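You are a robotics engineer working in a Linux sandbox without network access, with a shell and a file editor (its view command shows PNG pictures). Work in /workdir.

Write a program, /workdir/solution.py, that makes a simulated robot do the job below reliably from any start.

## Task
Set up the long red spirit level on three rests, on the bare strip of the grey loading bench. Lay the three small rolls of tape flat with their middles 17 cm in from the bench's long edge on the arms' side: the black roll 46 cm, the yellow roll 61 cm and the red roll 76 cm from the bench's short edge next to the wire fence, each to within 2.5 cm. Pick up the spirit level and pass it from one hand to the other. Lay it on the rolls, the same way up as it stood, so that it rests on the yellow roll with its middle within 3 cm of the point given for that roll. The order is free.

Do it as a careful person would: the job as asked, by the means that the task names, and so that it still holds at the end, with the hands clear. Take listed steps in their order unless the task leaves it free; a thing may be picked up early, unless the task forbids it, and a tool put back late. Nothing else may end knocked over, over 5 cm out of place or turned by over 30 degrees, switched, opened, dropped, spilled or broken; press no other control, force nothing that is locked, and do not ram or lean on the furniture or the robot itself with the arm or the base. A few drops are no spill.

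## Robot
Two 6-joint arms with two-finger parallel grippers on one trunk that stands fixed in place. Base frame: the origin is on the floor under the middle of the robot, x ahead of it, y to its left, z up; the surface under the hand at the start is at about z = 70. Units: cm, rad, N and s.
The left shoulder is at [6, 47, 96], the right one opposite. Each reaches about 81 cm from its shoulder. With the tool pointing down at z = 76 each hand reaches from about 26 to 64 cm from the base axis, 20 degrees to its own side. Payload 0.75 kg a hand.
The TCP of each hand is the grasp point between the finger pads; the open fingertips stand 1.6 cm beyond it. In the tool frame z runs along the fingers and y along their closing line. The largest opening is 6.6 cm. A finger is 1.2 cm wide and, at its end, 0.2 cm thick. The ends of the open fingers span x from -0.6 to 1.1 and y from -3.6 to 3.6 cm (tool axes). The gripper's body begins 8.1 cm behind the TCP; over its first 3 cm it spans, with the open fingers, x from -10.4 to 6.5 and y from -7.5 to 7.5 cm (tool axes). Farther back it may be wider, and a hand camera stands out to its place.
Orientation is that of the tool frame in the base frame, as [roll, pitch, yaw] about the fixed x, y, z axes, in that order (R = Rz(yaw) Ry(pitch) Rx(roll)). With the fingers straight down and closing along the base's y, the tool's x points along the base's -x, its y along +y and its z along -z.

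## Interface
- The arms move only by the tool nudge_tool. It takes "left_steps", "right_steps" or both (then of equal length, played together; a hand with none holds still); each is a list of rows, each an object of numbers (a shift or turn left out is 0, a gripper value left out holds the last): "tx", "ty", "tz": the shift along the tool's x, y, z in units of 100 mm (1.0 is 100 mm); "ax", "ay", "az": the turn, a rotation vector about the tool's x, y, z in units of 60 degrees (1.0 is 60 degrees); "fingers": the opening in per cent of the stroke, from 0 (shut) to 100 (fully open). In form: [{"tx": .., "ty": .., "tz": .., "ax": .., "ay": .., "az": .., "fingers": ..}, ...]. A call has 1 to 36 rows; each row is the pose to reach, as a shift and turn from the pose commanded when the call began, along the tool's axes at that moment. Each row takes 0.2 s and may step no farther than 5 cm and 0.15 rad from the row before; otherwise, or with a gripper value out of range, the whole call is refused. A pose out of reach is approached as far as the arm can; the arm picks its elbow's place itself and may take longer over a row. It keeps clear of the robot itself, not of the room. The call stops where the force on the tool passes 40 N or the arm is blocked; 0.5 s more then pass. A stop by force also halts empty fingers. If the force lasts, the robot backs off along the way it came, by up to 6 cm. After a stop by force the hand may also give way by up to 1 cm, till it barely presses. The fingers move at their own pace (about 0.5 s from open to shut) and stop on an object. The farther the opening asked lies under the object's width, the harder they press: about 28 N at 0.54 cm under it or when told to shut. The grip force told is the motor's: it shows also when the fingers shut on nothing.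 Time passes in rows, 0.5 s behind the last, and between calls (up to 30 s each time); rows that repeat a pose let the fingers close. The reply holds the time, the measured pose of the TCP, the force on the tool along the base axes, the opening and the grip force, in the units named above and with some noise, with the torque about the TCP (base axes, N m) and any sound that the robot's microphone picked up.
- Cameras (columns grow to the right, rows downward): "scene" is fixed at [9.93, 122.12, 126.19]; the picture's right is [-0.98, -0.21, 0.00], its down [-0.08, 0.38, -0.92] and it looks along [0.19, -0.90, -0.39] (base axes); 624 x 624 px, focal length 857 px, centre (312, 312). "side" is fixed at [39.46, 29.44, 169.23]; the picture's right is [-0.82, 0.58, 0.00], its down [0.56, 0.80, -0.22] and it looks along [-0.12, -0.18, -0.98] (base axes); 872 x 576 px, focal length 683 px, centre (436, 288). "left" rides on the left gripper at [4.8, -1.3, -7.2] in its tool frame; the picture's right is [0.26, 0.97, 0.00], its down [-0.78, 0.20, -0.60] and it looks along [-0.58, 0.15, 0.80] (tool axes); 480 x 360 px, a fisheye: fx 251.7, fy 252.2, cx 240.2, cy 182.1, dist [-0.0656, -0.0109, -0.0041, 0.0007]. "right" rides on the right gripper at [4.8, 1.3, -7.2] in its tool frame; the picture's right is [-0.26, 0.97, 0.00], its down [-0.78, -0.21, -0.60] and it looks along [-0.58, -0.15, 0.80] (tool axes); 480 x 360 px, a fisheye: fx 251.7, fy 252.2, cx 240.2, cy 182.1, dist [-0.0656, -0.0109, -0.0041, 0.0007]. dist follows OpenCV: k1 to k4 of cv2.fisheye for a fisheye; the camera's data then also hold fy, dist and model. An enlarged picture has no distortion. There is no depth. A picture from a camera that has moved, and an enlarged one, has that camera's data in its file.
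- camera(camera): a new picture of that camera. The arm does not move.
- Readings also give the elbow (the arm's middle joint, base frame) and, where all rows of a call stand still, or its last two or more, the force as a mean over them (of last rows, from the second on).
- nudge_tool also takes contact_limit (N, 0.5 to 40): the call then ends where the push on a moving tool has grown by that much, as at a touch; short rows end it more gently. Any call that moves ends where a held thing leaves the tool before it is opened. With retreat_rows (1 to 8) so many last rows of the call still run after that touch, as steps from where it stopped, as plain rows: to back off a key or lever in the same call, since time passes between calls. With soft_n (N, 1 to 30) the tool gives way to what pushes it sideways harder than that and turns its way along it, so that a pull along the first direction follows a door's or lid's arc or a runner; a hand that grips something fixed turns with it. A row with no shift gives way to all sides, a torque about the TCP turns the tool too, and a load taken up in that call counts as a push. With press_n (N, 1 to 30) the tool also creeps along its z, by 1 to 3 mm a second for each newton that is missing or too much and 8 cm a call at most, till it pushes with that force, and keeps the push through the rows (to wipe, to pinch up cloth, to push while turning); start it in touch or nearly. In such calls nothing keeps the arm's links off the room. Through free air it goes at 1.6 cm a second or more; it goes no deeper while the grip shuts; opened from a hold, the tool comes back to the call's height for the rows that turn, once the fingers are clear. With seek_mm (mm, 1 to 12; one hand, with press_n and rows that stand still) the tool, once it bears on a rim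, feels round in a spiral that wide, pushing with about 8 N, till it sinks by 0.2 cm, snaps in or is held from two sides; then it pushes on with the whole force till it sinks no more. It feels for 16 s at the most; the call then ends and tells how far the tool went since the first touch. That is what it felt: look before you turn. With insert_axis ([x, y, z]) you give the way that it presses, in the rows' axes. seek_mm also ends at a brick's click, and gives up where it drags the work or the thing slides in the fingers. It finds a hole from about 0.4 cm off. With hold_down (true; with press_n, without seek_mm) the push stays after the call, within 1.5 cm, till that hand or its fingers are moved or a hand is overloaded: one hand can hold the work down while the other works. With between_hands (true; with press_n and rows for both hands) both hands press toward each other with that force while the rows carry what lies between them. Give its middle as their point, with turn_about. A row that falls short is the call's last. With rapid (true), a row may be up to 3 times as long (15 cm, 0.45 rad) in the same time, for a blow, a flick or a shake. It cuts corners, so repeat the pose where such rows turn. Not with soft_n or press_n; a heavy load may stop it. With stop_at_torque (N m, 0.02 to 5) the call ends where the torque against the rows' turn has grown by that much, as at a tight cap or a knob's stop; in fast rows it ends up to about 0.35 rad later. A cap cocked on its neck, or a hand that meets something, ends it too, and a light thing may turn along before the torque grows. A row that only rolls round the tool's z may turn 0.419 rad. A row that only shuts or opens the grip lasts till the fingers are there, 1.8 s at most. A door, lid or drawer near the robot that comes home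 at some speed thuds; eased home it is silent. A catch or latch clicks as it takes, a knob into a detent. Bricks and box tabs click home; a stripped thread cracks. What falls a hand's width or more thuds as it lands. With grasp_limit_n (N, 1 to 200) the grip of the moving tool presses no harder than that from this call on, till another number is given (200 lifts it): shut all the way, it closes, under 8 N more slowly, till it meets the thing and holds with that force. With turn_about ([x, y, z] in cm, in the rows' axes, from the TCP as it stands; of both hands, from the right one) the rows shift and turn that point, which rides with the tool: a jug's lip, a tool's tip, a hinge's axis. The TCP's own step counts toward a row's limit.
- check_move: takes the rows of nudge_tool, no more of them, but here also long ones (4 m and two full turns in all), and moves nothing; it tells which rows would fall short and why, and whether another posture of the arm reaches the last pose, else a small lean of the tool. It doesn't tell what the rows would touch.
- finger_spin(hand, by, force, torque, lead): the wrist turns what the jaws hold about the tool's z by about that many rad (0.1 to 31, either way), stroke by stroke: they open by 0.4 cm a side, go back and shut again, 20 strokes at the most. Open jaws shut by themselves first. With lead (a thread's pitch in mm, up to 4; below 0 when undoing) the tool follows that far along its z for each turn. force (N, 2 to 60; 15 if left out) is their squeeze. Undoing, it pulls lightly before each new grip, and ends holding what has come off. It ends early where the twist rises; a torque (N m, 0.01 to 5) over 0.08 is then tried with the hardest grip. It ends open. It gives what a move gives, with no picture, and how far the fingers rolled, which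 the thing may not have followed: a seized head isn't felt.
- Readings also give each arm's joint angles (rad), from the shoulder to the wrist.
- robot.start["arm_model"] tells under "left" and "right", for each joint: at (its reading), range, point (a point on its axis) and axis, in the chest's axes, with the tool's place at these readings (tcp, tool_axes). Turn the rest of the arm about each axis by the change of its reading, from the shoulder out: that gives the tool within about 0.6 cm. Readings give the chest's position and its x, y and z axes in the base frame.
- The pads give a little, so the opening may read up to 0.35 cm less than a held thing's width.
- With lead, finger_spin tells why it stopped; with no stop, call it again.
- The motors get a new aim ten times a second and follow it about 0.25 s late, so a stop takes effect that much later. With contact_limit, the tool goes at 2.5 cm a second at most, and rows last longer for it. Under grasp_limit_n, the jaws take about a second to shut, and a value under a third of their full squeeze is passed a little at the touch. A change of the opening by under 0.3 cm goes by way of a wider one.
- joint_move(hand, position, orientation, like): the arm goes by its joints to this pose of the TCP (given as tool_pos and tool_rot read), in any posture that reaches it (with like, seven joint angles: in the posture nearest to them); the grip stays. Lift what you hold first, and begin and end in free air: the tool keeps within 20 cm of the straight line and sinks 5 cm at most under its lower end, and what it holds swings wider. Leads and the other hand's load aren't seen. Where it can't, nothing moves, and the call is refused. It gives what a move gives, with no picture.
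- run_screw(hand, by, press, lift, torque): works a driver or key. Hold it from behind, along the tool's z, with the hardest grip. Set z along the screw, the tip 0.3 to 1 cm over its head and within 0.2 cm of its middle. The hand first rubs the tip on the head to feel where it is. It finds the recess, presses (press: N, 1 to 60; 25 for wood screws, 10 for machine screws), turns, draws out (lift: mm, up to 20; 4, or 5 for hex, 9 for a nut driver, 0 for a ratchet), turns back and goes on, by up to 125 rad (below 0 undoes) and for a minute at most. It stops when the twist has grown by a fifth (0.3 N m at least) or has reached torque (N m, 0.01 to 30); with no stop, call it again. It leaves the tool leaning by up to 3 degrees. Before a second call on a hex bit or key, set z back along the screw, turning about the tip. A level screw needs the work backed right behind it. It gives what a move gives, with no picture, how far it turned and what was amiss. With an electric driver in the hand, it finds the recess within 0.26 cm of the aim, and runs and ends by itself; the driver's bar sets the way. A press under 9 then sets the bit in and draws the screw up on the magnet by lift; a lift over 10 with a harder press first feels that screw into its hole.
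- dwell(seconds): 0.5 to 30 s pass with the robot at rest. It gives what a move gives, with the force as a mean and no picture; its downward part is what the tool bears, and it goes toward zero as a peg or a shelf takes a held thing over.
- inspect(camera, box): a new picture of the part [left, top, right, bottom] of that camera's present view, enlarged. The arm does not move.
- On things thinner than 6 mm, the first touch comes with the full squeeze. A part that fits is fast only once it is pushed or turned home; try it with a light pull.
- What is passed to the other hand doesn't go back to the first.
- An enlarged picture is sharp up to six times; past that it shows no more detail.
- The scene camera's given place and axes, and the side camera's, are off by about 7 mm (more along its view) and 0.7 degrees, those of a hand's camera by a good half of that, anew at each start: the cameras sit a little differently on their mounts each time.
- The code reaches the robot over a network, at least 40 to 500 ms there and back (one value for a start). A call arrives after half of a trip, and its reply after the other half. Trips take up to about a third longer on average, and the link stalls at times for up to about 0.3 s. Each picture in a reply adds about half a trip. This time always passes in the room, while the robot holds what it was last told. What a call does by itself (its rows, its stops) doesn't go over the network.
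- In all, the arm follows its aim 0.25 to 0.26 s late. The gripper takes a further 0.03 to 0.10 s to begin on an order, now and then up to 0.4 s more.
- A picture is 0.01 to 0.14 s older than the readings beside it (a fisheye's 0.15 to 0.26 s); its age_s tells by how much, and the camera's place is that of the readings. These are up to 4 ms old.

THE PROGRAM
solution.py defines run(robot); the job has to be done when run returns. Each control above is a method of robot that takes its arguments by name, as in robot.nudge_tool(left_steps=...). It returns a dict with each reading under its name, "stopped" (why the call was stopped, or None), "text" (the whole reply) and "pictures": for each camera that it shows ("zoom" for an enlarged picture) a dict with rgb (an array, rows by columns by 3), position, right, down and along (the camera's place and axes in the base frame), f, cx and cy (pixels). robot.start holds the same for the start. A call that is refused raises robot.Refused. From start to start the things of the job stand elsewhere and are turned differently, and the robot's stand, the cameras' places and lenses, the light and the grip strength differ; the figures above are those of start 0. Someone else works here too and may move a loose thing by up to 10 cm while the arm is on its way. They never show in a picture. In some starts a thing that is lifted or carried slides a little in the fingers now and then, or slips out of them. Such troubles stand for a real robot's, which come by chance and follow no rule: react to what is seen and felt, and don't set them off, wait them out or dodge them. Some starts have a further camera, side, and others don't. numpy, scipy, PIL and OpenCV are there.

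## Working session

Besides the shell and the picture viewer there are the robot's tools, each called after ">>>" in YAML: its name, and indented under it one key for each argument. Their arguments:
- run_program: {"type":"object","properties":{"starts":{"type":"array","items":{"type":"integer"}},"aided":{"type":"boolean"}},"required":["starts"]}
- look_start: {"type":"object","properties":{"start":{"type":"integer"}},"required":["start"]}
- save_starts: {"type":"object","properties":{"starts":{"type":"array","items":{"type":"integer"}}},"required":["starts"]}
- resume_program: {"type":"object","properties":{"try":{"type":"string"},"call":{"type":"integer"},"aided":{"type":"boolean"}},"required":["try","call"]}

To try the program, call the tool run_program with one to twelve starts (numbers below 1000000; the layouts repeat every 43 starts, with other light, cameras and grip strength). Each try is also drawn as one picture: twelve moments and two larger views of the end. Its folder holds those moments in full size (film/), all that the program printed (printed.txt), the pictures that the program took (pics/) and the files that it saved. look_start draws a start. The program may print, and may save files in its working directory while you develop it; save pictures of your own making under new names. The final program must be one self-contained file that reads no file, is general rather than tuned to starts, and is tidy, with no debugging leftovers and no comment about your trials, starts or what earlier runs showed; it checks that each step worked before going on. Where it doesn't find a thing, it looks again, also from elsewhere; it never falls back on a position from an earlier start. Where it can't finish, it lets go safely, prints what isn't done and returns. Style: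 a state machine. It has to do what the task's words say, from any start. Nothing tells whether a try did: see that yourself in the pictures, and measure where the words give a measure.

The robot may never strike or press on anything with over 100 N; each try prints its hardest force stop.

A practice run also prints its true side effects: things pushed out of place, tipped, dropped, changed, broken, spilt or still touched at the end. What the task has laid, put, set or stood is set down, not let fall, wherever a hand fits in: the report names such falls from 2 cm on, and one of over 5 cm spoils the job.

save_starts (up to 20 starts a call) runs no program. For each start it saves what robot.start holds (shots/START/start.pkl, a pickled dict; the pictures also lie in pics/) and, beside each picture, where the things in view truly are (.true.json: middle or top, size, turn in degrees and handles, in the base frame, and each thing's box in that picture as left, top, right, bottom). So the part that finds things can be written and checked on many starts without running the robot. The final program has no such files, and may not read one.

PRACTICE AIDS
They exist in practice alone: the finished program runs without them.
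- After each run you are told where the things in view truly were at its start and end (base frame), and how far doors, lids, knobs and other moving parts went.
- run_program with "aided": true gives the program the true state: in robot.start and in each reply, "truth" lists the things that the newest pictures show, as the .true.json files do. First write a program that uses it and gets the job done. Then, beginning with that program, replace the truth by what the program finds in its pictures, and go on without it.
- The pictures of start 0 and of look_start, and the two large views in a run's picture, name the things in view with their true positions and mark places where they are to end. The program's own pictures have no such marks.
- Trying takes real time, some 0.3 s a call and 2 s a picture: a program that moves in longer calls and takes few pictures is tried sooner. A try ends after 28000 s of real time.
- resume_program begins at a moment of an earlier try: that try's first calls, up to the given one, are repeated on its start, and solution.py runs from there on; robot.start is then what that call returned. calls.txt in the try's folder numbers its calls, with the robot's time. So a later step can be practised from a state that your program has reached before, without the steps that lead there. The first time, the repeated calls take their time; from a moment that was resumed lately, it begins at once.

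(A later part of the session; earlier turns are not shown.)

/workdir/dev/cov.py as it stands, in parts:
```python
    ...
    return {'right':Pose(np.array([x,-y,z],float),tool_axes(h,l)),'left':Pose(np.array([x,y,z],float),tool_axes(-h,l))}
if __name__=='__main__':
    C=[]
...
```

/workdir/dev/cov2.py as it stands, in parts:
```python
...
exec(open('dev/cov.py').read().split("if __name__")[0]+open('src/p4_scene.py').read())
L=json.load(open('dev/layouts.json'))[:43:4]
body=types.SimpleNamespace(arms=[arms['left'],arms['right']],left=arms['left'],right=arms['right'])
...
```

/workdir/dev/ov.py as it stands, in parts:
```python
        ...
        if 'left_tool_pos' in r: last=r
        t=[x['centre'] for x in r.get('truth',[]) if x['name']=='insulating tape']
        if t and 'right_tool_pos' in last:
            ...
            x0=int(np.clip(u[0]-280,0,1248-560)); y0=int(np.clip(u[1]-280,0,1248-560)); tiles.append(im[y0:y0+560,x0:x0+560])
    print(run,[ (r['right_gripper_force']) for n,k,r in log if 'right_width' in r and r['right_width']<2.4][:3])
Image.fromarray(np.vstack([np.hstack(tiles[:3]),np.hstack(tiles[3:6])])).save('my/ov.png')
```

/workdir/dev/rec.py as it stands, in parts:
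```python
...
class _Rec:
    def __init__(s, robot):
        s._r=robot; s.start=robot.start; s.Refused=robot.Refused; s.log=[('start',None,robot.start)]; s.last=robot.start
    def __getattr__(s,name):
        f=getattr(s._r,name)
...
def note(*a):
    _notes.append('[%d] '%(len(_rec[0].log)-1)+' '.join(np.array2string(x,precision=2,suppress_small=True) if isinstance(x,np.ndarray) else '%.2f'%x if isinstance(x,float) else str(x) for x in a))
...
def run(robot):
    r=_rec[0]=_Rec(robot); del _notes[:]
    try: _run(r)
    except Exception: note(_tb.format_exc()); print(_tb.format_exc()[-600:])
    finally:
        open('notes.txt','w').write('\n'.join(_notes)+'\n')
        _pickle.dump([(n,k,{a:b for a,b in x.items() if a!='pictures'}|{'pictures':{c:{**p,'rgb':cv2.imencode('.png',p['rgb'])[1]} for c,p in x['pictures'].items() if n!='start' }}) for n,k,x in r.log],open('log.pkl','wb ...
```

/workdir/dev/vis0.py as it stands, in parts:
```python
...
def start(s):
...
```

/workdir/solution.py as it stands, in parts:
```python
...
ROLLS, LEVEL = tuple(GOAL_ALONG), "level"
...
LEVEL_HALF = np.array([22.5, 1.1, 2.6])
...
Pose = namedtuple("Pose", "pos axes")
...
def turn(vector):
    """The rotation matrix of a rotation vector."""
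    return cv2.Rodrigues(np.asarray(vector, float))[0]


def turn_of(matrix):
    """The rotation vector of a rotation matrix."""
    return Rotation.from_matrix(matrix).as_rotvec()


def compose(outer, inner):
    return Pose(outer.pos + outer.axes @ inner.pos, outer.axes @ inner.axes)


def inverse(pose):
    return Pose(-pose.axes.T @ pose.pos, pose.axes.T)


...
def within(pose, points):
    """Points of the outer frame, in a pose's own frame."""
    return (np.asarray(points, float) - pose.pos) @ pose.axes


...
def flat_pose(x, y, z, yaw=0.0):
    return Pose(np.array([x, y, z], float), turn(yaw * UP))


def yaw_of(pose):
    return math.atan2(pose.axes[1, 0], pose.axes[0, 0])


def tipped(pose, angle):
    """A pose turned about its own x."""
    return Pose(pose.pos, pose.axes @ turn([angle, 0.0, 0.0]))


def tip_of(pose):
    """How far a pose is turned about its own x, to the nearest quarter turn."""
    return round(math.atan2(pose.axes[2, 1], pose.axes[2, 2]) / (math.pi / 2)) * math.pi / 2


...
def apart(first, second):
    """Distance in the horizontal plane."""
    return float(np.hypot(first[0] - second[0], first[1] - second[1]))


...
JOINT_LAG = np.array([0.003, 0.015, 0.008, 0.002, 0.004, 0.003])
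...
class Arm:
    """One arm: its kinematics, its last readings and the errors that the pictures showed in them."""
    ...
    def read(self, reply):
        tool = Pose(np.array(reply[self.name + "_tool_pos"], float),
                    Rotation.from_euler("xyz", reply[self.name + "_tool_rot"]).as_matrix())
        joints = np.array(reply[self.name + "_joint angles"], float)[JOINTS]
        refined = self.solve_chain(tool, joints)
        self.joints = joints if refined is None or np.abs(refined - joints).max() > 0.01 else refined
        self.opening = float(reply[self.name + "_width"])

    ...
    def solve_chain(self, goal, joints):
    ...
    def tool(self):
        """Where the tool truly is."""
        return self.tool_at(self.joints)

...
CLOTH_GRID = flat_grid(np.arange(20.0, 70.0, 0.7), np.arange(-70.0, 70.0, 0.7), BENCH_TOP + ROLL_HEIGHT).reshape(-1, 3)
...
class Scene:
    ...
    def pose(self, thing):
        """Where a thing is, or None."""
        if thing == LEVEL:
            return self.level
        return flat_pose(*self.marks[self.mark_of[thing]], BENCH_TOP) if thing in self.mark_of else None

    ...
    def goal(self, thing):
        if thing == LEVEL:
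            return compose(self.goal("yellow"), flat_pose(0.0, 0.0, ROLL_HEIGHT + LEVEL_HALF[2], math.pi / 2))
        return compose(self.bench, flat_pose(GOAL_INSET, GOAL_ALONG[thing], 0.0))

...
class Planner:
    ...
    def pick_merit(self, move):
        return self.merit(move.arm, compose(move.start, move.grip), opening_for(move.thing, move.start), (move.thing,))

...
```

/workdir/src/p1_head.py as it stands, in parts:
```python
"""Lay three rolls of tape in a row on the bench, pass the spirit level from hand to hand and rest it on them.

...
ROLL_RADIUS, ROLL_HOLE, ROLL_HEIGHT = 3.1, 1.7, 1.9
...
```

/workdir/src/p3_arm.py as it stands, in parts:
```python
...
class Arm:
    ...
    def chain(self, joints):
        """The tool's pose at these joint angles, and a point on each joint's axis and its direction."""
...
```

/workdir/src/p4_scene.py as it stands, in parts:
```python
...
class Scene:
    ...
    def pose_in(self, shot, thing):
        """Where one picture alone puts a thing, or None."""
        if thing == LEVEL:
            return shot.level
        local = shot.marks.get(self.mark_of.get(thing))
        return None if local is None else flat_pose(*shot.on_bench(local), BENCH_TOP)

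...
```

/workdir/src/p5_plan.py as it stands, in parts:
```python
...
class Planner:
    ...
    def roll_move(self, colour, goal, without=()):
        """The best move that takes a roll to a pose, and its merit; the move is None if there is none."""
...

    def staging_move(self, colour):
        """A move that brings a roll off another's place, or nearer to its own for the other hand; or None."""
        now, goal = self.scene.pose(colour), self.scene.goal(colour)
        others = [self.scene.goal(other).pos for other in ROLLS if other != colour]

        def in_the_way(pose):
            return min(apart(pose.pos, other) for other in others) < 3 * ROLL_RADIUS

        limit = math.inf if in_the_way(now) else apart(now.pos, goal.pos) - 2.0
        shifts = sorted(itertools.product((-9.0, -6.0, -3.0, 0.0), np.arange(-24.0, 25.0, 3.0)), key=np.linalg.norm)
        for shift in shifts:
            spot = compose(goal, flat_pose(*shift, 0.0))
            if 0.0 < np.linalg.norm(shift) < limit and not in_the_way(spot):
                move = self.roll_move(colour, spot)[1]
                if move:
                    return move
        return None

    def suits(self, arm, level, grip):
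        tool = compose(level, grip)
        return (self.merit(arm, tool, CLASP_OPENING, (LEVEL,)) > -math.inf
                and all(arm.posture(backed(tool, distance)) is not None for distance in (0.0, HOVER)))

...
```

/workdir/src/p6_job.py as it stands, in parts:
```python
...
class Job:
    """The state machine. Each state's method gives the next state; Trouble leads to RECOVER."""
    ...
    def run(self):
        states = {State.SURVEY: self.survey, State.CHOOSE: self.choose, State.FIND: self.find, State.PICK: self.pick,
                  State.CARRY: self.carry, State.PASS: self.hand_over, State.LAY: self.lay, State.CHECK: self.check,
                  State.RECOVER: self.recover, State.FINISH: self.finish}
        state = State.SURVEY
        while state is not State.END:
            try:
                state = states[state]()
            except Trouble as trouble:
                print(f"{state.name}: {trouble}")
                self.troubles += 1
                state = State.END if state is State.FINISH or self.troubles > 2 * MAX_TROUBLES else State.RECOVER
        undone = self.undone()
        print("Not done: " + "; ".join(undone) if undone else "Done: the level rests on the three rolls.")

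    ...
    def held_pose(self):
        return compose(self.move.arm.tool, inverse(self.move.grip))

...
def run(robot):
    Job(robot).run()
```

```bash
                place_for_it = start if self.rests(start) else goal
                if self.troubles <= MAX_TROUBLES:
                    self.transport(place_for_it)
                self.set_down(Pose(np.r_[self.held_pose().pos[:2], place_for_it.pos[2]], place_for_it.axes))
            else:
                self.scene.forget(thing, self.held_pose() if self.holding else start)
                self.holding = False
                self.let_go(arm, opening_for(thing, start))
            self.scene.look(arm)
        return State.CHOOSE

    def finish(self):
        for arm in self.body.arms:
            self.park(arm)
        return State.END

    # ---- what is done, and what comes next

    def bench_known(self):
        return all(sum(index in shot.edges for shot in self.scene.shots) >= least for index, least in ((0, 3), (1, 1)))

    def missing(self):
        return [thing for thing in (LEVEL,) + ROLLS if self.scene.pose(thing) is None]

    def in_place(self, thing):
        pose, goal = self.scene.pose(thing), self.scene.goal(thing)
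        if pose is None:
            return False
        if thing == LEVEL:
            return (np.linalg.norm(pose.pos - goal.pos) < LEVEL_TOLERANCE and tip_of(pose) == 0.0
                    and len(self.scene.rolls_under(pose)) == len(ROLLS))
        return apart(pose.pos, goal.pos) < ROLL_TOLERANCE + 0.6 * self.passed

    def undone(self):
        names = {**{colour: f"the {colour} roll" for colour in ROLLS}, LEVEL: "the level"}
        faults = [f"{name} {'is not in its place' if self.scene.pose(thing) else 'was not found'}"
                  for thing, name in names.items() if not self.in_place(thing)]
        return faults + ["the level has not been passed"] * (not self.passed)

    def level_hands(self):
        """The hands that may take up the level: it never goes back to the one that gave it away."""
        if self.giver:
            return [self.body.other(self.giver) if self.passed else self.giver]
        return sorted(self.body.arms, key=lambda arm: apart(arm.points[1], self.scene.level.pos))

    def move_for_rolls(self, astray):
        """Straight to a roll's place if possible; else the level, or a roll, is moved to make that so."""
        def direct(without=()):
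            options = [self.planner.roll_move(colour, self.scene.goal(colour), without) for colour in astray]
            return max(options, key=lambda option: option[0])[1]

        return (direct() or (direct((LEVEL,)) and self.planner.clearing_move(self.level_hands()))
                or next(filter(None, map(self.planner.staging_move, astray)), None))

    def move_for_level(self):
        if self.passed and tip_of(self.scene.level) == 0.0:
            return self.planner.level_move(self.level_hands(), [self.scene.goal(LEVEL)])
        return self.planner.passing_move([self.giver] if self.giver else self.level_hands())

    # ---- steps that the states share

    def travel(self, arm, goal):
        way = self.planner.route(arm, goal, hand_points(FULL_OPENING), (0.0, 3.0, 6.0, 10.0, 15.0))
        self.body.move({arm: way + [goal]}, 20.0, FULL_OPENING)

    def park(self, arm):
        goal = survey_pose(arm, *PARKED)
        if arm.side * arm.tool.pos[1] < PARKED[1] - 4.0 or arm.tool.pos[2] < PARKED[2] - 6.0:
            self.travel(arm, goal)

    def bring(self, arm, goal):
        """Takes an empty hand to a pose, with the other one out of its way."""
        self.park(self.body.other(arm))
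        self.travel(arm, goal)

    def approach(self, arm, goal, opening):
        """Goes in along the fingers, lining up once more shortly before the end."""
        for distance, tolerance in ((2.5, 0.3), (0.0, 0.2)):
            if within(goal, arm.tool.pos)[2] < -distance - 1.5:
                self.body.move({arm: [backed(goal, distance)]}, 7.0, opening)
                if self.body.settle(arm, backed(goal, distance), tolerance) > 0.7:
                    raise Trouble(f"something is in the {arm.name} hand's way")

    def shut(self, arm, grip):
        arm.strain = np.zeros(6)
        self.body.fingers(arm, self.width_for(grip) + 0.7, 0.0)
        self.confirm_grip(arm, grip)

    def width_for(self, grip):
        return 1.5 if self.move.thing != LEVEL else 2 * float(np.abs(grip.axes[:, 1]) @ LEVEL_HALF * 0.0 + LEVEL_HALF[np.abs(grip.axes[:, 1]).argmax()])

    def confirm_grip(self, arm, grip):
        if abs(arm.opening - self.width_for(grip)) > 0.6:
            raise Trouble(f"the {arm.name} hand doesn't hold the thing: its fingers are {arm.opening:.1f} cm apart")

    def held_pose(self):
        return compose(self.move.arm.tool, inverse(self.move.grip))

    def rests(self, pose):
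        """Whether a pose of the thing is one on the bench or the rolls, not in the air."""
        return pose.pos[2] < self.scene.goal(LEVEL).pos[2] + 0.5

    def regard_level(self):
        """Measures how the level sits in the hand, where it may have slid."""
        arm = self.move.arm
        level = self.scene.follow_level(arm, self.held_pose())
        self.move = self.move._replace(grip=compose(inverse(level), arm.tool))

    def transport(self, goal):
        """Lifts the held thing and takes it to a pose in the air, or to just above a pose of rest."""
        thing, arm, grip, _, _ = self.move
        load = within(grip, LEVEL_POINTS if thing == LEVEL else ROLL_POINTS)
        way = self.planner.route(arm, compose(goal, grip), np.vstack([hand_points(arm.opening), load]), (2.3, 3.6, 7.0), (thing,))
        self.body.move({arm: way[:1]}, 5.0)
        self.body.settle(arm, way[0], 0.6)
        self.confirm_grip(arm, grip)
        self.body.move({arm: way[1:]}, 9.0)
        self.confirm_grip(arm, grip)

    def set_down(self, goal):
        """Lowers the held thing until it rests, and lets go."""
        thing, arm, grip, _, _ = self.move
        tool = compose(goal, grip)
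        for height, tolerance in ((1.2, 0.35), (-0.15, 0.25)):
            self.body.move({arm: [shifted(tool, height * UP)]}, 4.0)
            self.body.settle(arm, shifted(tool, height * UP), tolerance)
        self.scene.forget(thing, goal)
        self.holding = False
        self.let_go(arm, opening_for(thing, goal))

    def let_go(self, arm, opening):
        """Opens the fingers and draws them back the way they came."""
        self.body.relax(arm)
        self.body.fingers(arm, min(arm.opening + 0.6, opening), opening)
        self.body.move({arm: [backed(arm.tool, HOVER)]}, 7.0)
        self.body.fingers(arm, FULL_OPENING)


def run(robot):
    Job(robot).run()
E
python3 - <<'E'
s=open('/workdir/src/p6_job.py').read()
s=s.replace("2 * float(np.abs(grip.axes[:, 1]) @ LEVEL_HALF * 0.0 + LEVEL_HALF[np.abs(grip.axes[:, 1]).argmax()])","2 * LEVEL_HALF[np.abs(grip.axes[:, 1]).argmax()]")
open('/workdir/src/p6_job.py','w').write(s)
E
cat > dev/build.sh <<'E'
#!/bin/bash
cd /workdir; cat src/p[1-6]_*.py > solution.py; for f in "$@"; do cat dev/$f.py >> solution.py; done
E
chmod +x dev/build.sh; dev/build.sh; python3 -c "import solution"; wc solution.py
```

```text
 1356  7856 68054 solution.py
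```

```bash
cd /workdir && wc src/*.py solution.py && tail -20 src/p6_job.py && cat > dev/fake.py <<'E'
# kinematic stand-in: the planner and the state machine on the saved layouts, with perfect sight
import sys,json,time,pickle; sys.path.insert(0,'dev')
exec(''.join(open(f).read() for f in sorted(__import__('glob').glob('src/p[1-6]_*.py'))))
np.set_printoptions(linewidth=200,suppress=True,precision=1)
L=json.load(open('dev/layouts.json'))
class Fake:
    class Refused(Exception): pass
    def __init__(s,l):
        s.start=pickle.load(open(f"shots/{l['s']}/start.pkl",'rb')); s.arms={n:Arm(s.start,n) for n in('left','right')}
        s.cmd={n:a.tool for n,a in s.arms.items()}; s.w={n:6.6 for n in s.arms}; s.t=0; s.calls=0; s.pics=0
        s.th={c:flat_pose(*r,70) for c,r in zip(ROLLS,l['rolls'])}; s.th[LEVEL]=flat_pose(*l['level'],math.radians(l['yaw'])) if not l.get('tip') else tipped(flat_pose(*l['level'][:2],71.1,math.radians(l['yaw'])),l['tip']); s.held={}; s.min5=9; s.maxq=0; s.short=0
    def reply(s):
        r={'stopped':None}
        for n,a in s.arms.items():
            t=a.tool; r[n+'_tool_pos']=t.pos; r[n+'_tool_rot']=Rotation.from_matrix(t.axes).as_euler('xyz'); r[n+'_joint angles']=np.insert(a.joints,2,0); r[n+'_width']=s.w[n]
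        return r
    def nudge_tool(s,**k):
        s.calls+=1
        for key,rows in k.items():
            n=key[:-6]; a=s.arms[n]; o=s.cmd[n]; last=o; assert len(rows)<=36
            for r in rows:
                p=compose(o,Pose(10*np.array([r['tx'],r['ty'],r['tz']]),turn(np.radians(60)*np.array([r['ax'],r['ay'],r['az']]))))
                assert np.linalg.norm(p.pos-last.pos)<5 and np.linalg.norm(turn_of(p.axes@last.axes.T))<0.15
                last=p; q=a.solve_chain(p,a.joints)
                if q is None: s.short+=1; continue
                s.maxq=max(s.maxq,np.abs(q-a.joints).max()); a.joints=a.joints+np.sign(q-a.joints)*np.maximum(np.abs(q-a.joints)-JOINT_LAG,0); s.min5=min(s.min5,q[4])
                if n in s.held: s.th[s.held[n][0]]=compose(a.tool,s.held[n][1])
                if 'fingers' in r:
                    w=r['fingers']*0.066
                    if w==0 and n not in s.held:
                        th=min(s.th,key=lambda t:np.linalg.norm(s.th[t].pos-a.tool.pos)-(5 if t==LEVEL else 0)); s.held[n]=(th,compose(inverse(a.tool),s.th[th]))
                        s.w[n]=1.5 if th!=LEVEL else 2*LEVEL_HALF[np.abs(s.held[n][1].axes[1]).argmax()]
                    elif w>0: s.held.pop(n,None); s.w[n]=w
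            s.cmd[n]=last
        s.t+=0.2*len(rows)+0.8
        return s.reply()
def play(l,verbose=False):
    f=Fake(l); job=Job(f); sc=job.scene; out=[]
    def see(arm=None):
        f.pics+=1; f.t+=1.5
        sc.bench=flat_pose(l['xc']-14.5,l['yc']-61,70); sc.slack=1.5; sc.marks=[f.th[c].pos[:2] for c in ROLLS]; sc.mark_of={c:i for i,c in enumerate(ROLLS)}
        p=f.th[LEVEL]; sc.level=tipped(flat_pose(*p.pos,yaw_of(p)),tip_of(p))
        if l['cloth']: sc.cloth=np.all(np.abs(CLOTH_GRID[:,:2]-l['cloth'][:2])<9.3,axis=1)
    sc.shoot=see; sc.look=see; sc.calibrate=lambda s:None; sc.pose_in=lambda s,t:sc.pose(t); sc.follow_level=lambda a,g:f.th[LEVEL]; job.bench_known=lambda:True
    pick=job.pick
    def p2():
        m=job.move; t=compose(m.start,m.grip); g=compose(m.goal,m.grip); H=lambda p:round(math.degrees(math.atan2(-p.axes[0,1],p.axes[1,1])))
        out.append(f"{m.thing[0]}{m.arm.name[0].upper()} l{math.acos(-t.axes[2,2]):.2f} {H(t)}>{H(g)} m{job.planner.pick_merit(m):.1f}"+('' if apart(m.goal.pos,sc.goal(m.thing).pos)<0.1 else f' to{within(sc.bench,m.goal.pos)}'))
        return pick()
    job.pick=p2
    route=job.planner.route
    def r2(arm,goal,points,lifts,without=()):
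        w=route(arm,goal,points,lifts,without)
        if without and (w[0].pos[2]-min(arm.tool.pos[2],goal.pos[2])>2.4) and without[0]!=LEVEL: out.append('lift%.1f'%(w[0].pos[2]-arm.tool.pos[2]))
        return w
    job.planner.route=r2
    t0=time.process_time(); globals()['print']=lambda *a:out.append(' '.join(map(str,a)).replace('Done: the level rests on the three rolls.','OK')); job.run(); del globals()['print']
    print(l['s'],' | '.join(out),f't{f.t:.0f} c{f.calls} p{f.pics} cpu{time.process_time()-t0:.1f} q5 {f.min5:.2f} dq {f.maxq:.2f} short {f.short}',flush=True)
if __name__=='__main__':
    for s in (map(int,sys.argv[1:]) if sys.argv[1:] else range(43)): play(L[s])
E
time python3 dev/fake.py
```

```text
   136    630   4725 src/p1_head.py
   296   2082  16641 src/p2_vision.py
   190   1028   9497 src/p3_arm.py
   212   1231  10951 src/p4_scene.py
   217   1455  12119 src/p5_plan.py
   305   1430  14121 src/p6_job.py
  1356   7856  68054 solution.py
  2712  15712 136108 total
        """Lowers the held thing until it rests, and lets go."""
        thing, arm, grip, _, _ = self.move
        tool = compose(goal, grip)
        for height, tolerance in ((1.2, 0.35), (-0.15, 0.25)):
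            self.body.move({arm: [shifted(tool, height * UP)]}, 4.0)
            self.body.settle(arm, shifted(tool, height * UP), tolerance)
        self.scene.forget(thing, goal)
        self.holding = False
        self.let_go(arm, opening_for(thing, goal))

    def let_go(self, arm, opening):
        """Opens the fingers and draws them back the way they came."""
        self.body.relax(arm)
        self.body.fingers(arm, min(arm.opening + 0.6, opening), opening)
        self.body.move({arm: [backed(arm.tool, HOVER)]}, 7.0)
        self.body.fingers(arm, FULL_OPENING)


def run(robot):
    Job(robot).run()
0 bR l0.10 35>42 m6.6 | yL l0.25 -34>-57 m6.6 | rL l0.10 70>-33 m6.4 | lR l0.50 90>90 m6.6 to[ 7.5 56.   7.1] | OK t186 c70 p22 cpu3.0 q5 0.30 dq 0.21 short 0
1 bR l0.10 47>42 m6.6 | rL l0.10 -21>-42 m6.6 | yR l0.10 55>30 m6.6 | lR l0.50 90>90 m6.6 to[ 7.5 61.   7.1] | OK t179 c70 p22 cpu3.3 q5 0.30 dq 0.33 short 0
2 bR l0.10 16>35 m6.6 | rL l0.10 -32>-35 m6.6 | yL l0.55 -50>-34 m6.6 | lR l0.50 90>90 m6.6 to[ 7.5 61.   7.1] | OK t179 c70 p22 cpu3.0 q5 0.43 dq 0.21 short 0
3 bR l0.10 29>42 m6.6 | rL l0.10 -28>-33 m6.6 | yL l0.10 -52>-23 m6.6 | lL l0.50 -90>-90 m6.6 to[ 7.5 56.   7.1] | OK t178 c69 p22 cpu3.5 q5 0.45 dq 0.32 short 0
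4 bR l0.10 39>42 m6.6 | yL l0.10 -29>-23 m6.6 | rL l0.10 -6>-33 m5.8 | lR l0.50 90>90 m6.6 to[ 7.5 56.   7.1] | OK t179 c70 p22 cpu3.5 q5 0.43 dq 0.21 short 0
5 bR l0.10 29>35 m6.6 | rL l0.10 -23>-35 m6.6 | yL l0.55 -76>-46 m6.6 | lR l0.50 90>90 m6.6 to[ 7.5 61.   7.1] | OK t180 c70 p22 cpu3.0 q5 0.44 dq 0.21 short 0
6 rL l0.10 -13>-30 m6.6 | bR l0.10 35>62 m6.6 | yL l0.35 -41>-42 m6.6 | lR l0.50 90>90 m6.6 to[ 7.5 56.   7.1] | OK t183 c71 p22 cpu2.6 q5 0.46 dq 0.22 short 0
7 rL l0.10 -20>-35 m6.6 | yR l0.55 26>57 m6.6 | bR l0.10 27>35 m6.6 | lL l0.50 -90>-90 m6.6 to[ 7.5 61.   7.1] | OK t180 c70 p22 cpu2.4 q5 0.31 dq 0.21 short 0
8 yR l0.10 48>75 m6.6 | bR l0.25 32>42 m6.6 | rL l0.35 -28>-30 m6.6 | lR l0.50 90>90 m6.6 to[ 7.5 61.   7.1] | OK t178 c70 p22 cpu3.3 q5 0.31 dq 0.23 short 0
9 rL l0.10 -37>-42 m6.6 | yR l0.10 28>69 m6.6 | bR l0.10 -33>33 m6.6 | lR l0.50 90>90 m6.6 to[ 7.5 66.   7.1] | OK t180 c69 p22 cpu2.5 q5 0.36 dq 0.22 short 0
10 rL l0.10 -35>-35 m6.6 | yR l0.55 15>57 m6.6 | bR l0.10 35>35 m6.6 | lL l0.50 -90>-90 m6.6 to[ 7.5 61.   7.1] | OK t181 c70 p22 cpu2.3 q5 0.39 dq 0.21 short 0
11 bR l0.10 27>38 m6.6 | rL l0.10 -31>-38 m6.6 | yL l0.35 -45>-49 m6.6 | lR l0.50 90>90 m6.6 to[ 7.5 61.   7.1] | OK t178 c70 p22 cpu2.6 q5 0.36 dq 0.20 short 0
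12 rL l0.10 -26>-16 m6.6 | yR l0.35 59>42 m6.6 | bR l0.10 12>30 m6.6 | lL l0.50 -90>-90 m6.6 to[ 7.5 66.   7.1] | OK t181 c70 p22 cpu2.1 q5 0.49 dq 0.21 short 0
13 bR l0.10 23>42 m6.6 | rL l0.10 -31>-33 m6.6 | yR l0.45 45>54 m6.6 to[14. 61.  0.] | yL l0.10 -48>-23 m6.6 | lL l0.50 -90>-90 m6.6 to[ 7.5 56.   7.1] | OK t210 c83 p24 cpu4.3 q5 0.42 dq 0.26 short 0
14 rL l0.10 -47>-42 m6.6 | yR l0.10 50>23 m6.6 | bR l0.35 80>33 m6.6 | lR l0.50 90>90 m6.6 to[ 7.5 66.   7.1] | OK t178 c69 p22 cpu3.6 q5 0.30 dq 0.34 short 0
15 bR l0.10 41>38 m6.6 | rL l0.10 -30>-38 m6.6 | yR l0.35 61>49 m6.6 | lL l0.50 -90>-90 m6.6 to[ 7.5 61.   7.1] | OK t183 c71 p22 cpu3.0 q5 0.41 dq 0.20 short 0
16 rL l0.10 -46>-42 m6.6 | yR l0.10 43>75 m6.6 | bR l0.10 20>42 m6.6 | lL l0.50 -90>-90 m6.6 to[ 7.5 61.   7.1] | OK t180 c70 p22 cpu2.5 q5 0.32 dq 0.23 short 0
17 bR l0.10 24>38 m6.6 | rL l0.10 -31>-38 m6.6 | yR l0.35 69>49 m6.6 | lR l0.50 90>90 m6.6 to[ 7.5 61.   7.1] | OK t178 c70 p22 cpu3.1 q5 0.40 dq 0.31 short 0
18 bR l0.10 36>38 m6.6 | rL l0.10 -20>-38 m6.6 | yL l0.35 -47>-49 m6.6 | lL l0.50 -90>-90 m6.6 to[ 7.5 61.   7.1] | OK t172 c69 p22 cpu3.0 q5 0.40 dq 0.27 short 0
19 rL l0.10 -31>-42 m6.6 | bR l0.10 38>42 m6.6 | yR l0.10 32>75 m6.5 | lR l0.50 90>90 m6.6 to[ 7.5 61.   7.1] | OK t174 c69 p22 cpu2.5 q5 0.33 dq 0.37 short 0
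20 bR l0.10 27>38 m6.6 | rL l0.25 -27>-38 m6.6 | yL l0.35 -65>-49 m6.6 | lR l0.50 90>90 m6.6 to[ 7.5 61.   7.1] | OK t177 c70 p22 cpu3.6 q5 0.43 dq 0.20 short 0
21 rL l0.10 -11>-30 m6.6 | bR l0.10 32>36 m6.6 to[17. 43.  0.] | yR l0.55 113>49 m6.1 to[14. 58.  0.] | bR l0.10 36>16 m6.6 | yL l0.35 -46>-42 m6.6 | lR l0.50 90>90 m6.6 to[ 7.5 56.   7.1] | OK t236 c95 p26 cpu5.3 q5 0.43 dq 0.21 short 0
22 bR l0.10 33>42 m6.6 | rL l0.10 -32>-33 m6.6 | yL l0.10 -52>-23 m6.6 | lR l0.50 90>90 m6.6 to[ 7.5 56.   7.1] | OK t180 c70 p22 cpu3.2 q5 0.34 dq 0.22 short 0
23 rL l0.10 -30>-33 m6.6 | bR l0.10 30>49 m6.6 to[14. 52.  0.] | lift3.6 | yR l0.45 66>54 m6.6 to[14. 61.  0.] | lift3.6 | bR l0.10 49>42 m6.6 | yL l0.10 -48>-23 m6.6 | lL l0.50 -90>-90 m6.6 to[ 7.5 56.   7.1] | OK t229 c94 p26 cpu5.2 q5 0.36 dq 0.40 short 0
24 bR l0.10 16>57 m6.6 | rL l0.10 -64>-37 m6.6 | yL l0.25 -54>-49 m6.6 | lL l0.50 -90>-90 m6.6 to[ 7.5 56.   7.1] | OK t177 c69 p22 cpu3.7 q5 0.30 dq 0.37 short 0
25 rL l0.25 -32>-30 m6.6 | bR l0.10 36>36 m6.6 to[17. 43.  0.] | yR l0.55 52>49 m6.6 to[14. 58.  0.] | bR l0.10 36>62 m6.6 | yL l0.35 -46>-42 m6.6 | lR l0.50 90>90 m6.5 to[ 7.5 56.   7.1] | OK t232 c95 p26 cpu4.1 q5 0.43 dq 0.22 short 0
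26 bR l0.10 29>35 m6.6 | rL l0.10 -40>-35 m6.6 | yR l0.55 41>57 m6.6 | lL l0.50 -90>-90 m6.6 to[ 7.5 61.   7.1] | OK t183 c71 p22 cpu2.7 q5 0.36 dq 0.21 short 0
27 bR l0.10 48>46 m6.6 | yL l0.10 -58>-49 m6.6 | rL l0.10 -32>-37 m6.6 | lL l0.50 -90>-90 m6.6 to[ 7.5 56.   7.1] | OK t176 c69 p22 cpu3.7 q5 0.33 dq 0.26 short 0
28 bR l0.10 14>30 m6.6 | rL l0.10 -34>-62 m6.6 | yR l0.35 51>42 m6.6 | lL l0.50 -90>-90 m6.6 to[ 7.5 66.   7.1] | OK t186 c71 p22 cpu2.8 q5 0.33 dq 0.22 short 0
29 rL l0.10 -27>-37 m6.6 | yR l0.35 44>67 m6.6 | bR l0.25 21>46 m6.6 | lL l0.50 -90>-90 m6.6 to[ 7.5 56.   7.1] | OK t182 c70 p22 cpu2.4 q5 0.37 dq 0.23 short 0
30 bR l0.10 18>30 m6.6 | rL l0.10 -18>-16 m6.6 | yR l0.35 36>42 m6.6 | lL l0.50 -90>-90 m6.6 to[ 7.5 66.   7.1] | OK t184 c71 p22 cpu2.9 q5 0.48 dq 0.21 short 0
31 bR l0.10 15>30 m6.6 | rL l0.10 -23>-62 m6.6 | yR l0.35 37>42 m6.6 | lL l0.50 -90>-90 m6.6 to[ 7.5 66.   7.1] | OK t185 c71 p22 cpu2.6 q5 0.48 dq 0.22 short 0
32 bR l0.10 35>38 m6.6 | rL l0.10 -28>-38 m6.6 | yR l0.35 36>49 m6.6 | lL l0.50 -90>-90 m6.6 to[ 7.5 61.   7.1] | OK t185 c71 p22 cpu2.8 q5 0.41 dq 0.20 short 0
33 rL l0.10 -49>-42 m6.6 | yR l0.10 48>75 m6.6 | bR l0.10 26>42 m6.6 | lL l0.50 -90>-90 m6.6 to[ 7.5 61.   7.1] | OK t181 c70 p22 cpu2.6 q5 0.31 dq 0.23 short 0
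34 bR l0.10 33>42 m6.6 | rL l0.10 -26>-42 m6.6 | yR l0.10 53>30 m6.6 | lR l0.50 90>90 m6.6 to[ 7.5 61.   7.1] | OK t179 c70 p22 cpu3.2 q5 0.31 dq 0.36 short 0
35 bR l0.10 36>38 m6.6 | rL l0.10 -34>-38 m6.6 | yR l0.35 115>49 m6.5 | PICK: the right hand doesn't hold the thing: its fingers are 2.2 cm apart | yR l0.35 115>49 m6.5 | PICK: the right hand doesn't hold the thing: its fingers are 2.2 cm apart | yR l0.35 115>49 m6.5 | PICK: the right hand doesn't hold the thing: its fingers are 2.2 cm apart | yR l0.35 115>49 m6.5 | PICK: the right hand doesn't hold the thing: its fingers are 2.2 cm apart | yR l0.35 115>49 m6.5 | PICK: the right hand doesn't hold the thing: its fingers are 2.2 cm apart | yR l0.35 115>49 m6.5 | PICK: the right hand doesn't hold the thing: its fingers are 2.2 cm apart | yR l0.35 115>49 m6.5 | PICK: the right hand doesn't hold the thing: its fingers are 2.2 cm apart | yR l0.35 115>49 m6.5 | PICK: the right hand doesn't hold the thing: its fingers are 2.2 cm apart | yR l0.35 115>49 m6.5 | PICK: the right hand doesn't hold the thing: its fingers are 2.2 cm apart | yR l0.35 115>49 m6.5 | PICK: the right hand doesn't hold the thing: its fingers are 2.2 cm apart | yR l0.35 115>49 m6.5 | PICK: the right hand doesn't hold the thing: its fingers are 2.2 cm apart | yR l0.35 115>49 m6.5 | PICK: the right hand doesn't hold the thing: its fingers are 2.2 cm apart | yR l0.35 115>49 m6.5 | PICK: the right hand doesn't hold the thing: its fingers are 2.2 cm apart | Not done: the yellow roll is not in its place; the level is not in its place; the level has not been passed t309 c137 p42 cpu6.2 q5 0.52 dq 0.15 short 0
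36 rL l0.10 -43>-38 m6.6 | yR l0.35 42>49 m6.6 | bR l0.10 33>38 m6.6 | lR l0.50 90>90 m6.6 to[ 7.5 61.   7.1] | OK t174 c69 p22 cpu2.3 q5 0.40 dq 0.27 short 0
37 rL l0.10 -25>-35 m6.6 | yR l0.55 84>34 m6.6 | bR l0.10 27>35 m6.6 | lR l0.50 90>90 m6.6 to[ 7.5 61.   7.1] | OK t177 c69 p22 cpu2.2 q5 0.45 dq 0.21 short 0
38 bR l0.10 36>42 m6.6 | rL l0.10 -26>-42 m6.6 | yL l0.10 -54>-30 m6.6 | lL l0.50 -90>-90 m6.6 to[ 7.5 61.   7.1] | OK t172 c69 p22 cpu3.4 q5 0.32 dq 0.33 short 0
39 yR l0.10 40>49 m6.6 | bR l0.10 25>37 m6.6 | rL l0.10 -31>-46 m6.6 | lR l0.50 90>90 m6.6 to[ 7.5 66.   7.1] | OK t179 c70 p22 cpu2.5 q5 0.30 dq 0.22 short 0
40 yR l0.10 44>49 m6.6 | rL l0.10 -35>-46 m6.6 | bR l0.25 35>37 m6.1 | lR l0.50 90>90 m6.6 to[ 7.5 66.   7.1] | OK t182 c70 p22 cpu2.8 q5 0.33 dq 0.32 short 0
41 rL l0.10 -34>-42 m6.6 | yR l0.10 34>23 m6.6 | bR l0.10 7>33 m6.6 | lR l0.50 90>90 m5.6 to[ 7.5 66.   7.1] | OK t179 c69 p22 cpu2.1 q5 0.38 dq 0.22 short 0
42 bR l0.10 23>38 m6.6 | rL l0.10 -26>-38 m6.6 | yR l0.35 43>49 m6.6 | lL l0.50 -90>-90 m6.6 to[ 7.5 61.   7.1] | OK t183 c71 p22 cpu2.8 q5 0.39 dq 0.20 short 0
real	2m17.252s
user	2m15.351s
sys	0m0.471s
```

```bash
cd /workdir && python3 - <<'E'
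s=open('dev/fake.py').read()
s=s.replace("th=min(s.th,key=lambda t:np.linalg.norm(s.th[t].pos-a.tool.pos)-(5 if t==LEVEL else 0))","th=min(s.th,key=lambda t:np.linalg.norm(np.maximum(np.abs(within(s.th[t],a.tool.pos))-(LEVEL_HALF if t==LEVEL else 2),0)))")
open('dev/fake.py','w').write(s)
s=open('src/p5_plan.py').read()
a=s.index('    def staging_move('); b=s.index('    def suits(')
s=s[:a]+'''    def in_the_way(self, colour, pose):
        """Whether a roll at a pose would hinder the laying of another."""
        return any(apart(pose.pos, self.scene.goal(other).pos) < 3 * ROLL_RADIUS for other in ROLLS if other != colour)

    def staging_move(self, colours):
        """A move that brings a roll off another's place, or nearer to its own for the other hand; or None."""
        shifts = sorted(itertools.product((-9.0, -6.0, -3.0, 0.0), np.arange(-24.0, 25.0, 3.0)), key=np.linalg.norm)
        hinders = {colour: self.in_the_way(colour, self.scene.pose(colour)) for colour in colours}
        for colour in sorted(colours, key=lambda colour: (not hinders[colour], colour != "yellow")):
            goal = self.scene.goal(colour)
            limit = math.inf if hinders[colour] else apart(self.scene.pose(colour).pos, goal.pos) - 2.0
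            for shift in shifts:
                spot = compose(goal, flat_pose(*shift, 0.0))
                if 0.0 < np.linalg.norm(shift) < limit and not self.in_the_way(colour, spot):
                    move = self.roll_move(colour, spot)[1]
                    if move:
                        return move
        return None

'''+s[b:]
open('src/p5_plan.py','w').write(s)
s=open('src/p6_job.py').read()
s=s.replace("or next(filter(None, map(self.planner.staging_move, astray)), None))","or self.planner.staging_move(astray))")
open('src/p6_job.py','w').write(s)
E
python3 dev/fake.py 21 23 25 35
cat > dev/trace.py <<'E'


# ---- development: notes on each state, set against the truth where there is one
def _truth_text(job):
    t=_rec[0].last.get('truth') or []
    out=[]
    for x in t:
        if x['name']=='insulating tape': out.append('T%s%s'%(x['centre'],' tilt%s'%x['tilt'] if x.get('tilt') else ''))
        if x['name']=='spirit level': out.append('L%s y%s t%s'%(x['centre'],x['yaw'],x['tilt']))
    return ' '.join(out).replace(', ',',')
def _wrap(cls,name,after):
    f=getattr(cls,name)
    def g(self,*a,**k):
        try: r=f(self,*a,**k)
        except Trouble as t:
            note(name,'TROUBLE',t); raise
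        after(self,r,*a); return r
    setattr(cls,name,g)
def _H(p): return round(math.degrees(math.atan2(-p.axes[0,1],p.axes[1,1])))
def _state(name):
    def after(job,r):
        m=job.move; extra=''
        if name=='choose' and m:
            t=compose(m.start,m.grip); extra='%s %s lean%.2f h%d>%d from%s to%s merit%.1f'%(m.thing,m.arm.name,math.acos(-t.axes[2,2]),_H(t),_H(compose(m.goal,m.grip)),m.start.pos.round(1),m.goal.pos.round(1),job.planner.pick_merit(m))
        if name in('survey','finish'):
            b=job.scene.bench; extra='bench%s %.2f edges%s '%(b.pos.round(2),math.degrees(yaw_of(b)),[sum(i in s.edges for s in job.scene.shots) for i in(0,1)])+' '.join('%s%s'%(t[0],job.scene.pose(t).pos.round(1) if job.scene.pose(t) else None) for t in ROLLS+(LEVEL,))
            extra+=' '+' '.join('%s%s'%(a.name,np.degrees(a.errors[:6]).round(1)) for a in job.body.arms)
        if name in('pick','carry','hand_over') and m: extra='w%.2f F%s held%s'%(m.arm.opening,_rec[0].last.get(m.arm.name+'_gripper_force'),job.held_pose().pos.round(1))
        note('t%.0f'%_rec[0].time,name.upper(),'->',r.name,extra,_truth_text(job) if name!='choose' else '')
    _wrap(Job,name,after)
for _n in('survey','choose','find','pick','carry','hand_over','lay','check','recover','finish'): _state(_n)
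_wrap(Scene,'look',lambda s,r,arm:note('   look',arm.name,' '.join('%s%s'%(t[0],s.pose_in(r,t).pos.round(1)) for t in ROLLS+(LEVEL,) if s.pose_in(r,t)),'yaw%.1f tip%.1f'%(math.degrees(yaw_of(r.level)),tip_of(r.level)) if r.level else '',list(r.edges),'|',_truth_text(None)))
_wrap(Scene,'follow_level',lambda s,r,arm,g:note('   follow',arm.name,r.pos,'shift',within(g,r.pos),'turn',np.degrees(turn_of(g.axes.T@r.axes)),'|',_truth_text(None)))
_wrap(Body,'settle',lambda s,r,arm,g,tol:note('   settle',arm.tool.pos-g.pos,'strain',arm.chain(arm.joints+arm.strain)[0].pos-arm.chain(arm.joints)[0].pos))
E
python3 - <<'E'
s=open('/workdir/dev/rec.py').read()
s=s.replace("s.last=robot.start\n","s.last=robot.start; s.time=0\n").replace("s.last=r\n","s.last=r; s.time=r.get('t',s.time)\n")
s=s.replace("for c,p in x['pictures'].items() if n!='start' }","for c,p in x['pictures'].items() if n!='start' }")
open('/workdir/dev/rec.py','w').write(s)
E
dev/build.sh rec trace; python3 -c "import solution"
```

```text
21 rL l0.10 -11>-30 m6.6 | yR l0.55 67>49 m6.6 to[14. 58.  0.] | bR l0.10 32>16 m6.6 | yL l0.35 -46>-42 m6.6 | lR l0.50 90>90 m6.6 to[ 7.5 56.   7.1] | OK t208 c83 p24 cpu4.3 q5 0.36 dq 0.22 short 0
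23 rL l0.10 -30>-33 m6.6 | yR l0.45 66>54 m6.6 to[14. 61.  0.] | bR l0.10 30>42 m6.6 | yL l0.10 -48>-23 m6.6 | lL l0.50 -90>-90 m6.6 to[ 7.5 56.   7.1] | OK t206 c82 p24 cpu3.7 q5 0.36 dq 0.26 short 0
25 rL l0.25 -32>-30 m6.6 | yR l0.55 41>49 m6.6 to[14. 58.  0.] | bR l0.10 36>62 m6.6 | yL l0.35 -46>-42 m6.6 | lR l0.50 90>90 m6.5 to[ 7.5 56.   7.1] | OK t209 c83 p24 cpu3.6 q5 0.37 dq 0.22 short 0
35 bR l0.10 36>38 m6.6 | rL l0.10 -34>-38 m6.6 | yR l0.35 115>49 m6.5 | lR l0.50 90>90 m6.6 to[ 7.5 61.   7.1] | OK t182 c70 p22 cpu2.8 q5 0.38 dq 0.31 short 0
```

>>> run_program:
  starts: [2,3]
  aided: true

```text
start 2: the program ran to its end; ended at 241 s after 157 calls; force stops 0; side effects: none; picture: runs/007_start2/film.png
truly, at the start (base frame, cm): insulating tape middle [47.8, 20.8, 70.9], turned -38.0 degrees; loading bench bare strip top [49.5, 0.0, 70.0], turned 90.0 degrees; insulating tape middle [56.4, -32.3, 70.9], turned 12.0 degrees; insulating tape middle [48.2, -2.7, 70.9], turned -48.0 degrees; spirit level middle [36.5, -3.6, 72.6], turned 90.0 degrees; battery cell middle [78.2, 6.3, 84.7], turned 90.0 degrees; battery cell middle [78.2, 18.7, 84.7], turned 90.0 degrees; battery cell middle [78.3, -18.6, 84.7], turned 90.0 degrees; battery cell middle [78.3, -6.2, 84.7], turned 90.0 degrees; microfibre cloth middle [49.8, 46.8, 70.3], its own corners [[40.5, 56.6, 70.3], [39.9, 38.0, 70.3], [58.5, 37.3, 70.3], [59.1, 55.9, 70.3]], 100% lying open; battery cell middle [78.3, 31.2, 84.7], turned 90.0 degrees; battery cell middle [78.3, -31.2, 84.7], turned 90.0 degrees
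truly, at the end (base frame, cm): insulating tape middle [52.2, 15.1, 70.9], turned -38.0 degrees; loading bench bare strip top [49.5, 0.0, 70.0], turned 90.0 degrees; insulating tape middle [52.2, -14.9, 70.9], turned 28.0 degrees; insulating tape middle [51.3, 0.5, 70.9], turned -30.0 degrees; spirit level middle [51.9, 0.1, 74.5], turned 90.0 degrees; microfibre cloth middle [49.8, 46.8, 70.3], its own corners [[40.5, 56.6, 70.3], [39.9, 38.0, 70.3], [58.5, 37.3, 70.3], [59.1, 55.9, 70.3]], 100% lying open
PASS: the left hand's camera doesn't show the level where it is held
Done: the level rests on the three rolls.

start 3: the program ran to its end; ended at 554 s after 372 calls; force stops 0; side effects: none; picture: runs/007_start3/film.png
truly, at the start (base frame, cm): insulating tape middle [43.3, 27.5, 70.9], turned 159.0 degrees; loading bench bare strip top [44.5, 5.0, 70.0], turned 90.0 degrees; insulating tape middle [40.2, -27.7, 70.9], turned 105.0 degrees; insulating tape middle [41.0, 2.3, 70.9], turned -73.0 degrees; spirit level middle [31.2, 18.8, 72.6], turned 90.0 degrees; battery cell middle [73.2, 23.8, 84.7], turned 90.0 degrees; battery cell middle [73.3, 36.2, 84.7], turned 90.0 degrees; microfibre cloth middle [44.7, 51.8, 70.3], its own corners [[35.5, 61.6, 70.3], [34.9, 43.0, 70.3], [53.5, 42.4, 70.3], [54.1, 60.9, 70.3]], 100% lying open; battery cell middle [73.2, 11.3, 84.7], turned 90.0 degrees; battery cell middle [73.3, 48.6, 84.7], turned 90.0 degrees; battery cell middle [73.3, -13.6, 84.7], turned 90.0 degrees; battery cell middle [73.3, -1.2, 84.7], turned 90.0 degrees; battery cell middle [73.3, -26.1, 84.7], turned 90.0 degrees
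truly, at the end (base frame, cm): insulating tape middle [47.3, 19.7, 70.9], turned 133.0 degrees; loading bench bare strip top [44.5, 5.0, 70.0], turned 90.0 degrees; insulating tape middle [47.3, -9.8, 70.9], turned 118.0 degrees; insulating tape middle [47.1, 4.8, 70.9], turned -51.0 degrees; spirit level middle [35.4, 17.3, 72.6], turned 91.0 degrees; microfibre cloth middle [44.7, 51.8, 70.3], its own corners [[35.5, 61.6, 70.3], [34.9, 43.0, 70.3], [53.5, 42.4, 70.3], [54.1, 60.9, 70.3]], 100% lying open; battery cell middle [73.3, -38.5, 84.7], turned 90.0 degrees; battery cell middle [73.3, 36.2, 84.7], turned 90.0 degrees; battery cell middle [73.3, 48.6, 84.7], turned 90.0 degrees
PASS: the hands would be too near each other on the level
CARRY: the left hand's camera doesn't show the level where it is held
PASS: the hands would be too near each other on the level
PASS: the hands would be too near each other on the level
PASS: the right hand's camera doesn't show the level where it is held
CARRY: the right hand's camera doesn't show the level where it is held
PICK: something is in the left hand's way
No hand can make the next move.
Not done: the level is not in its place
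```

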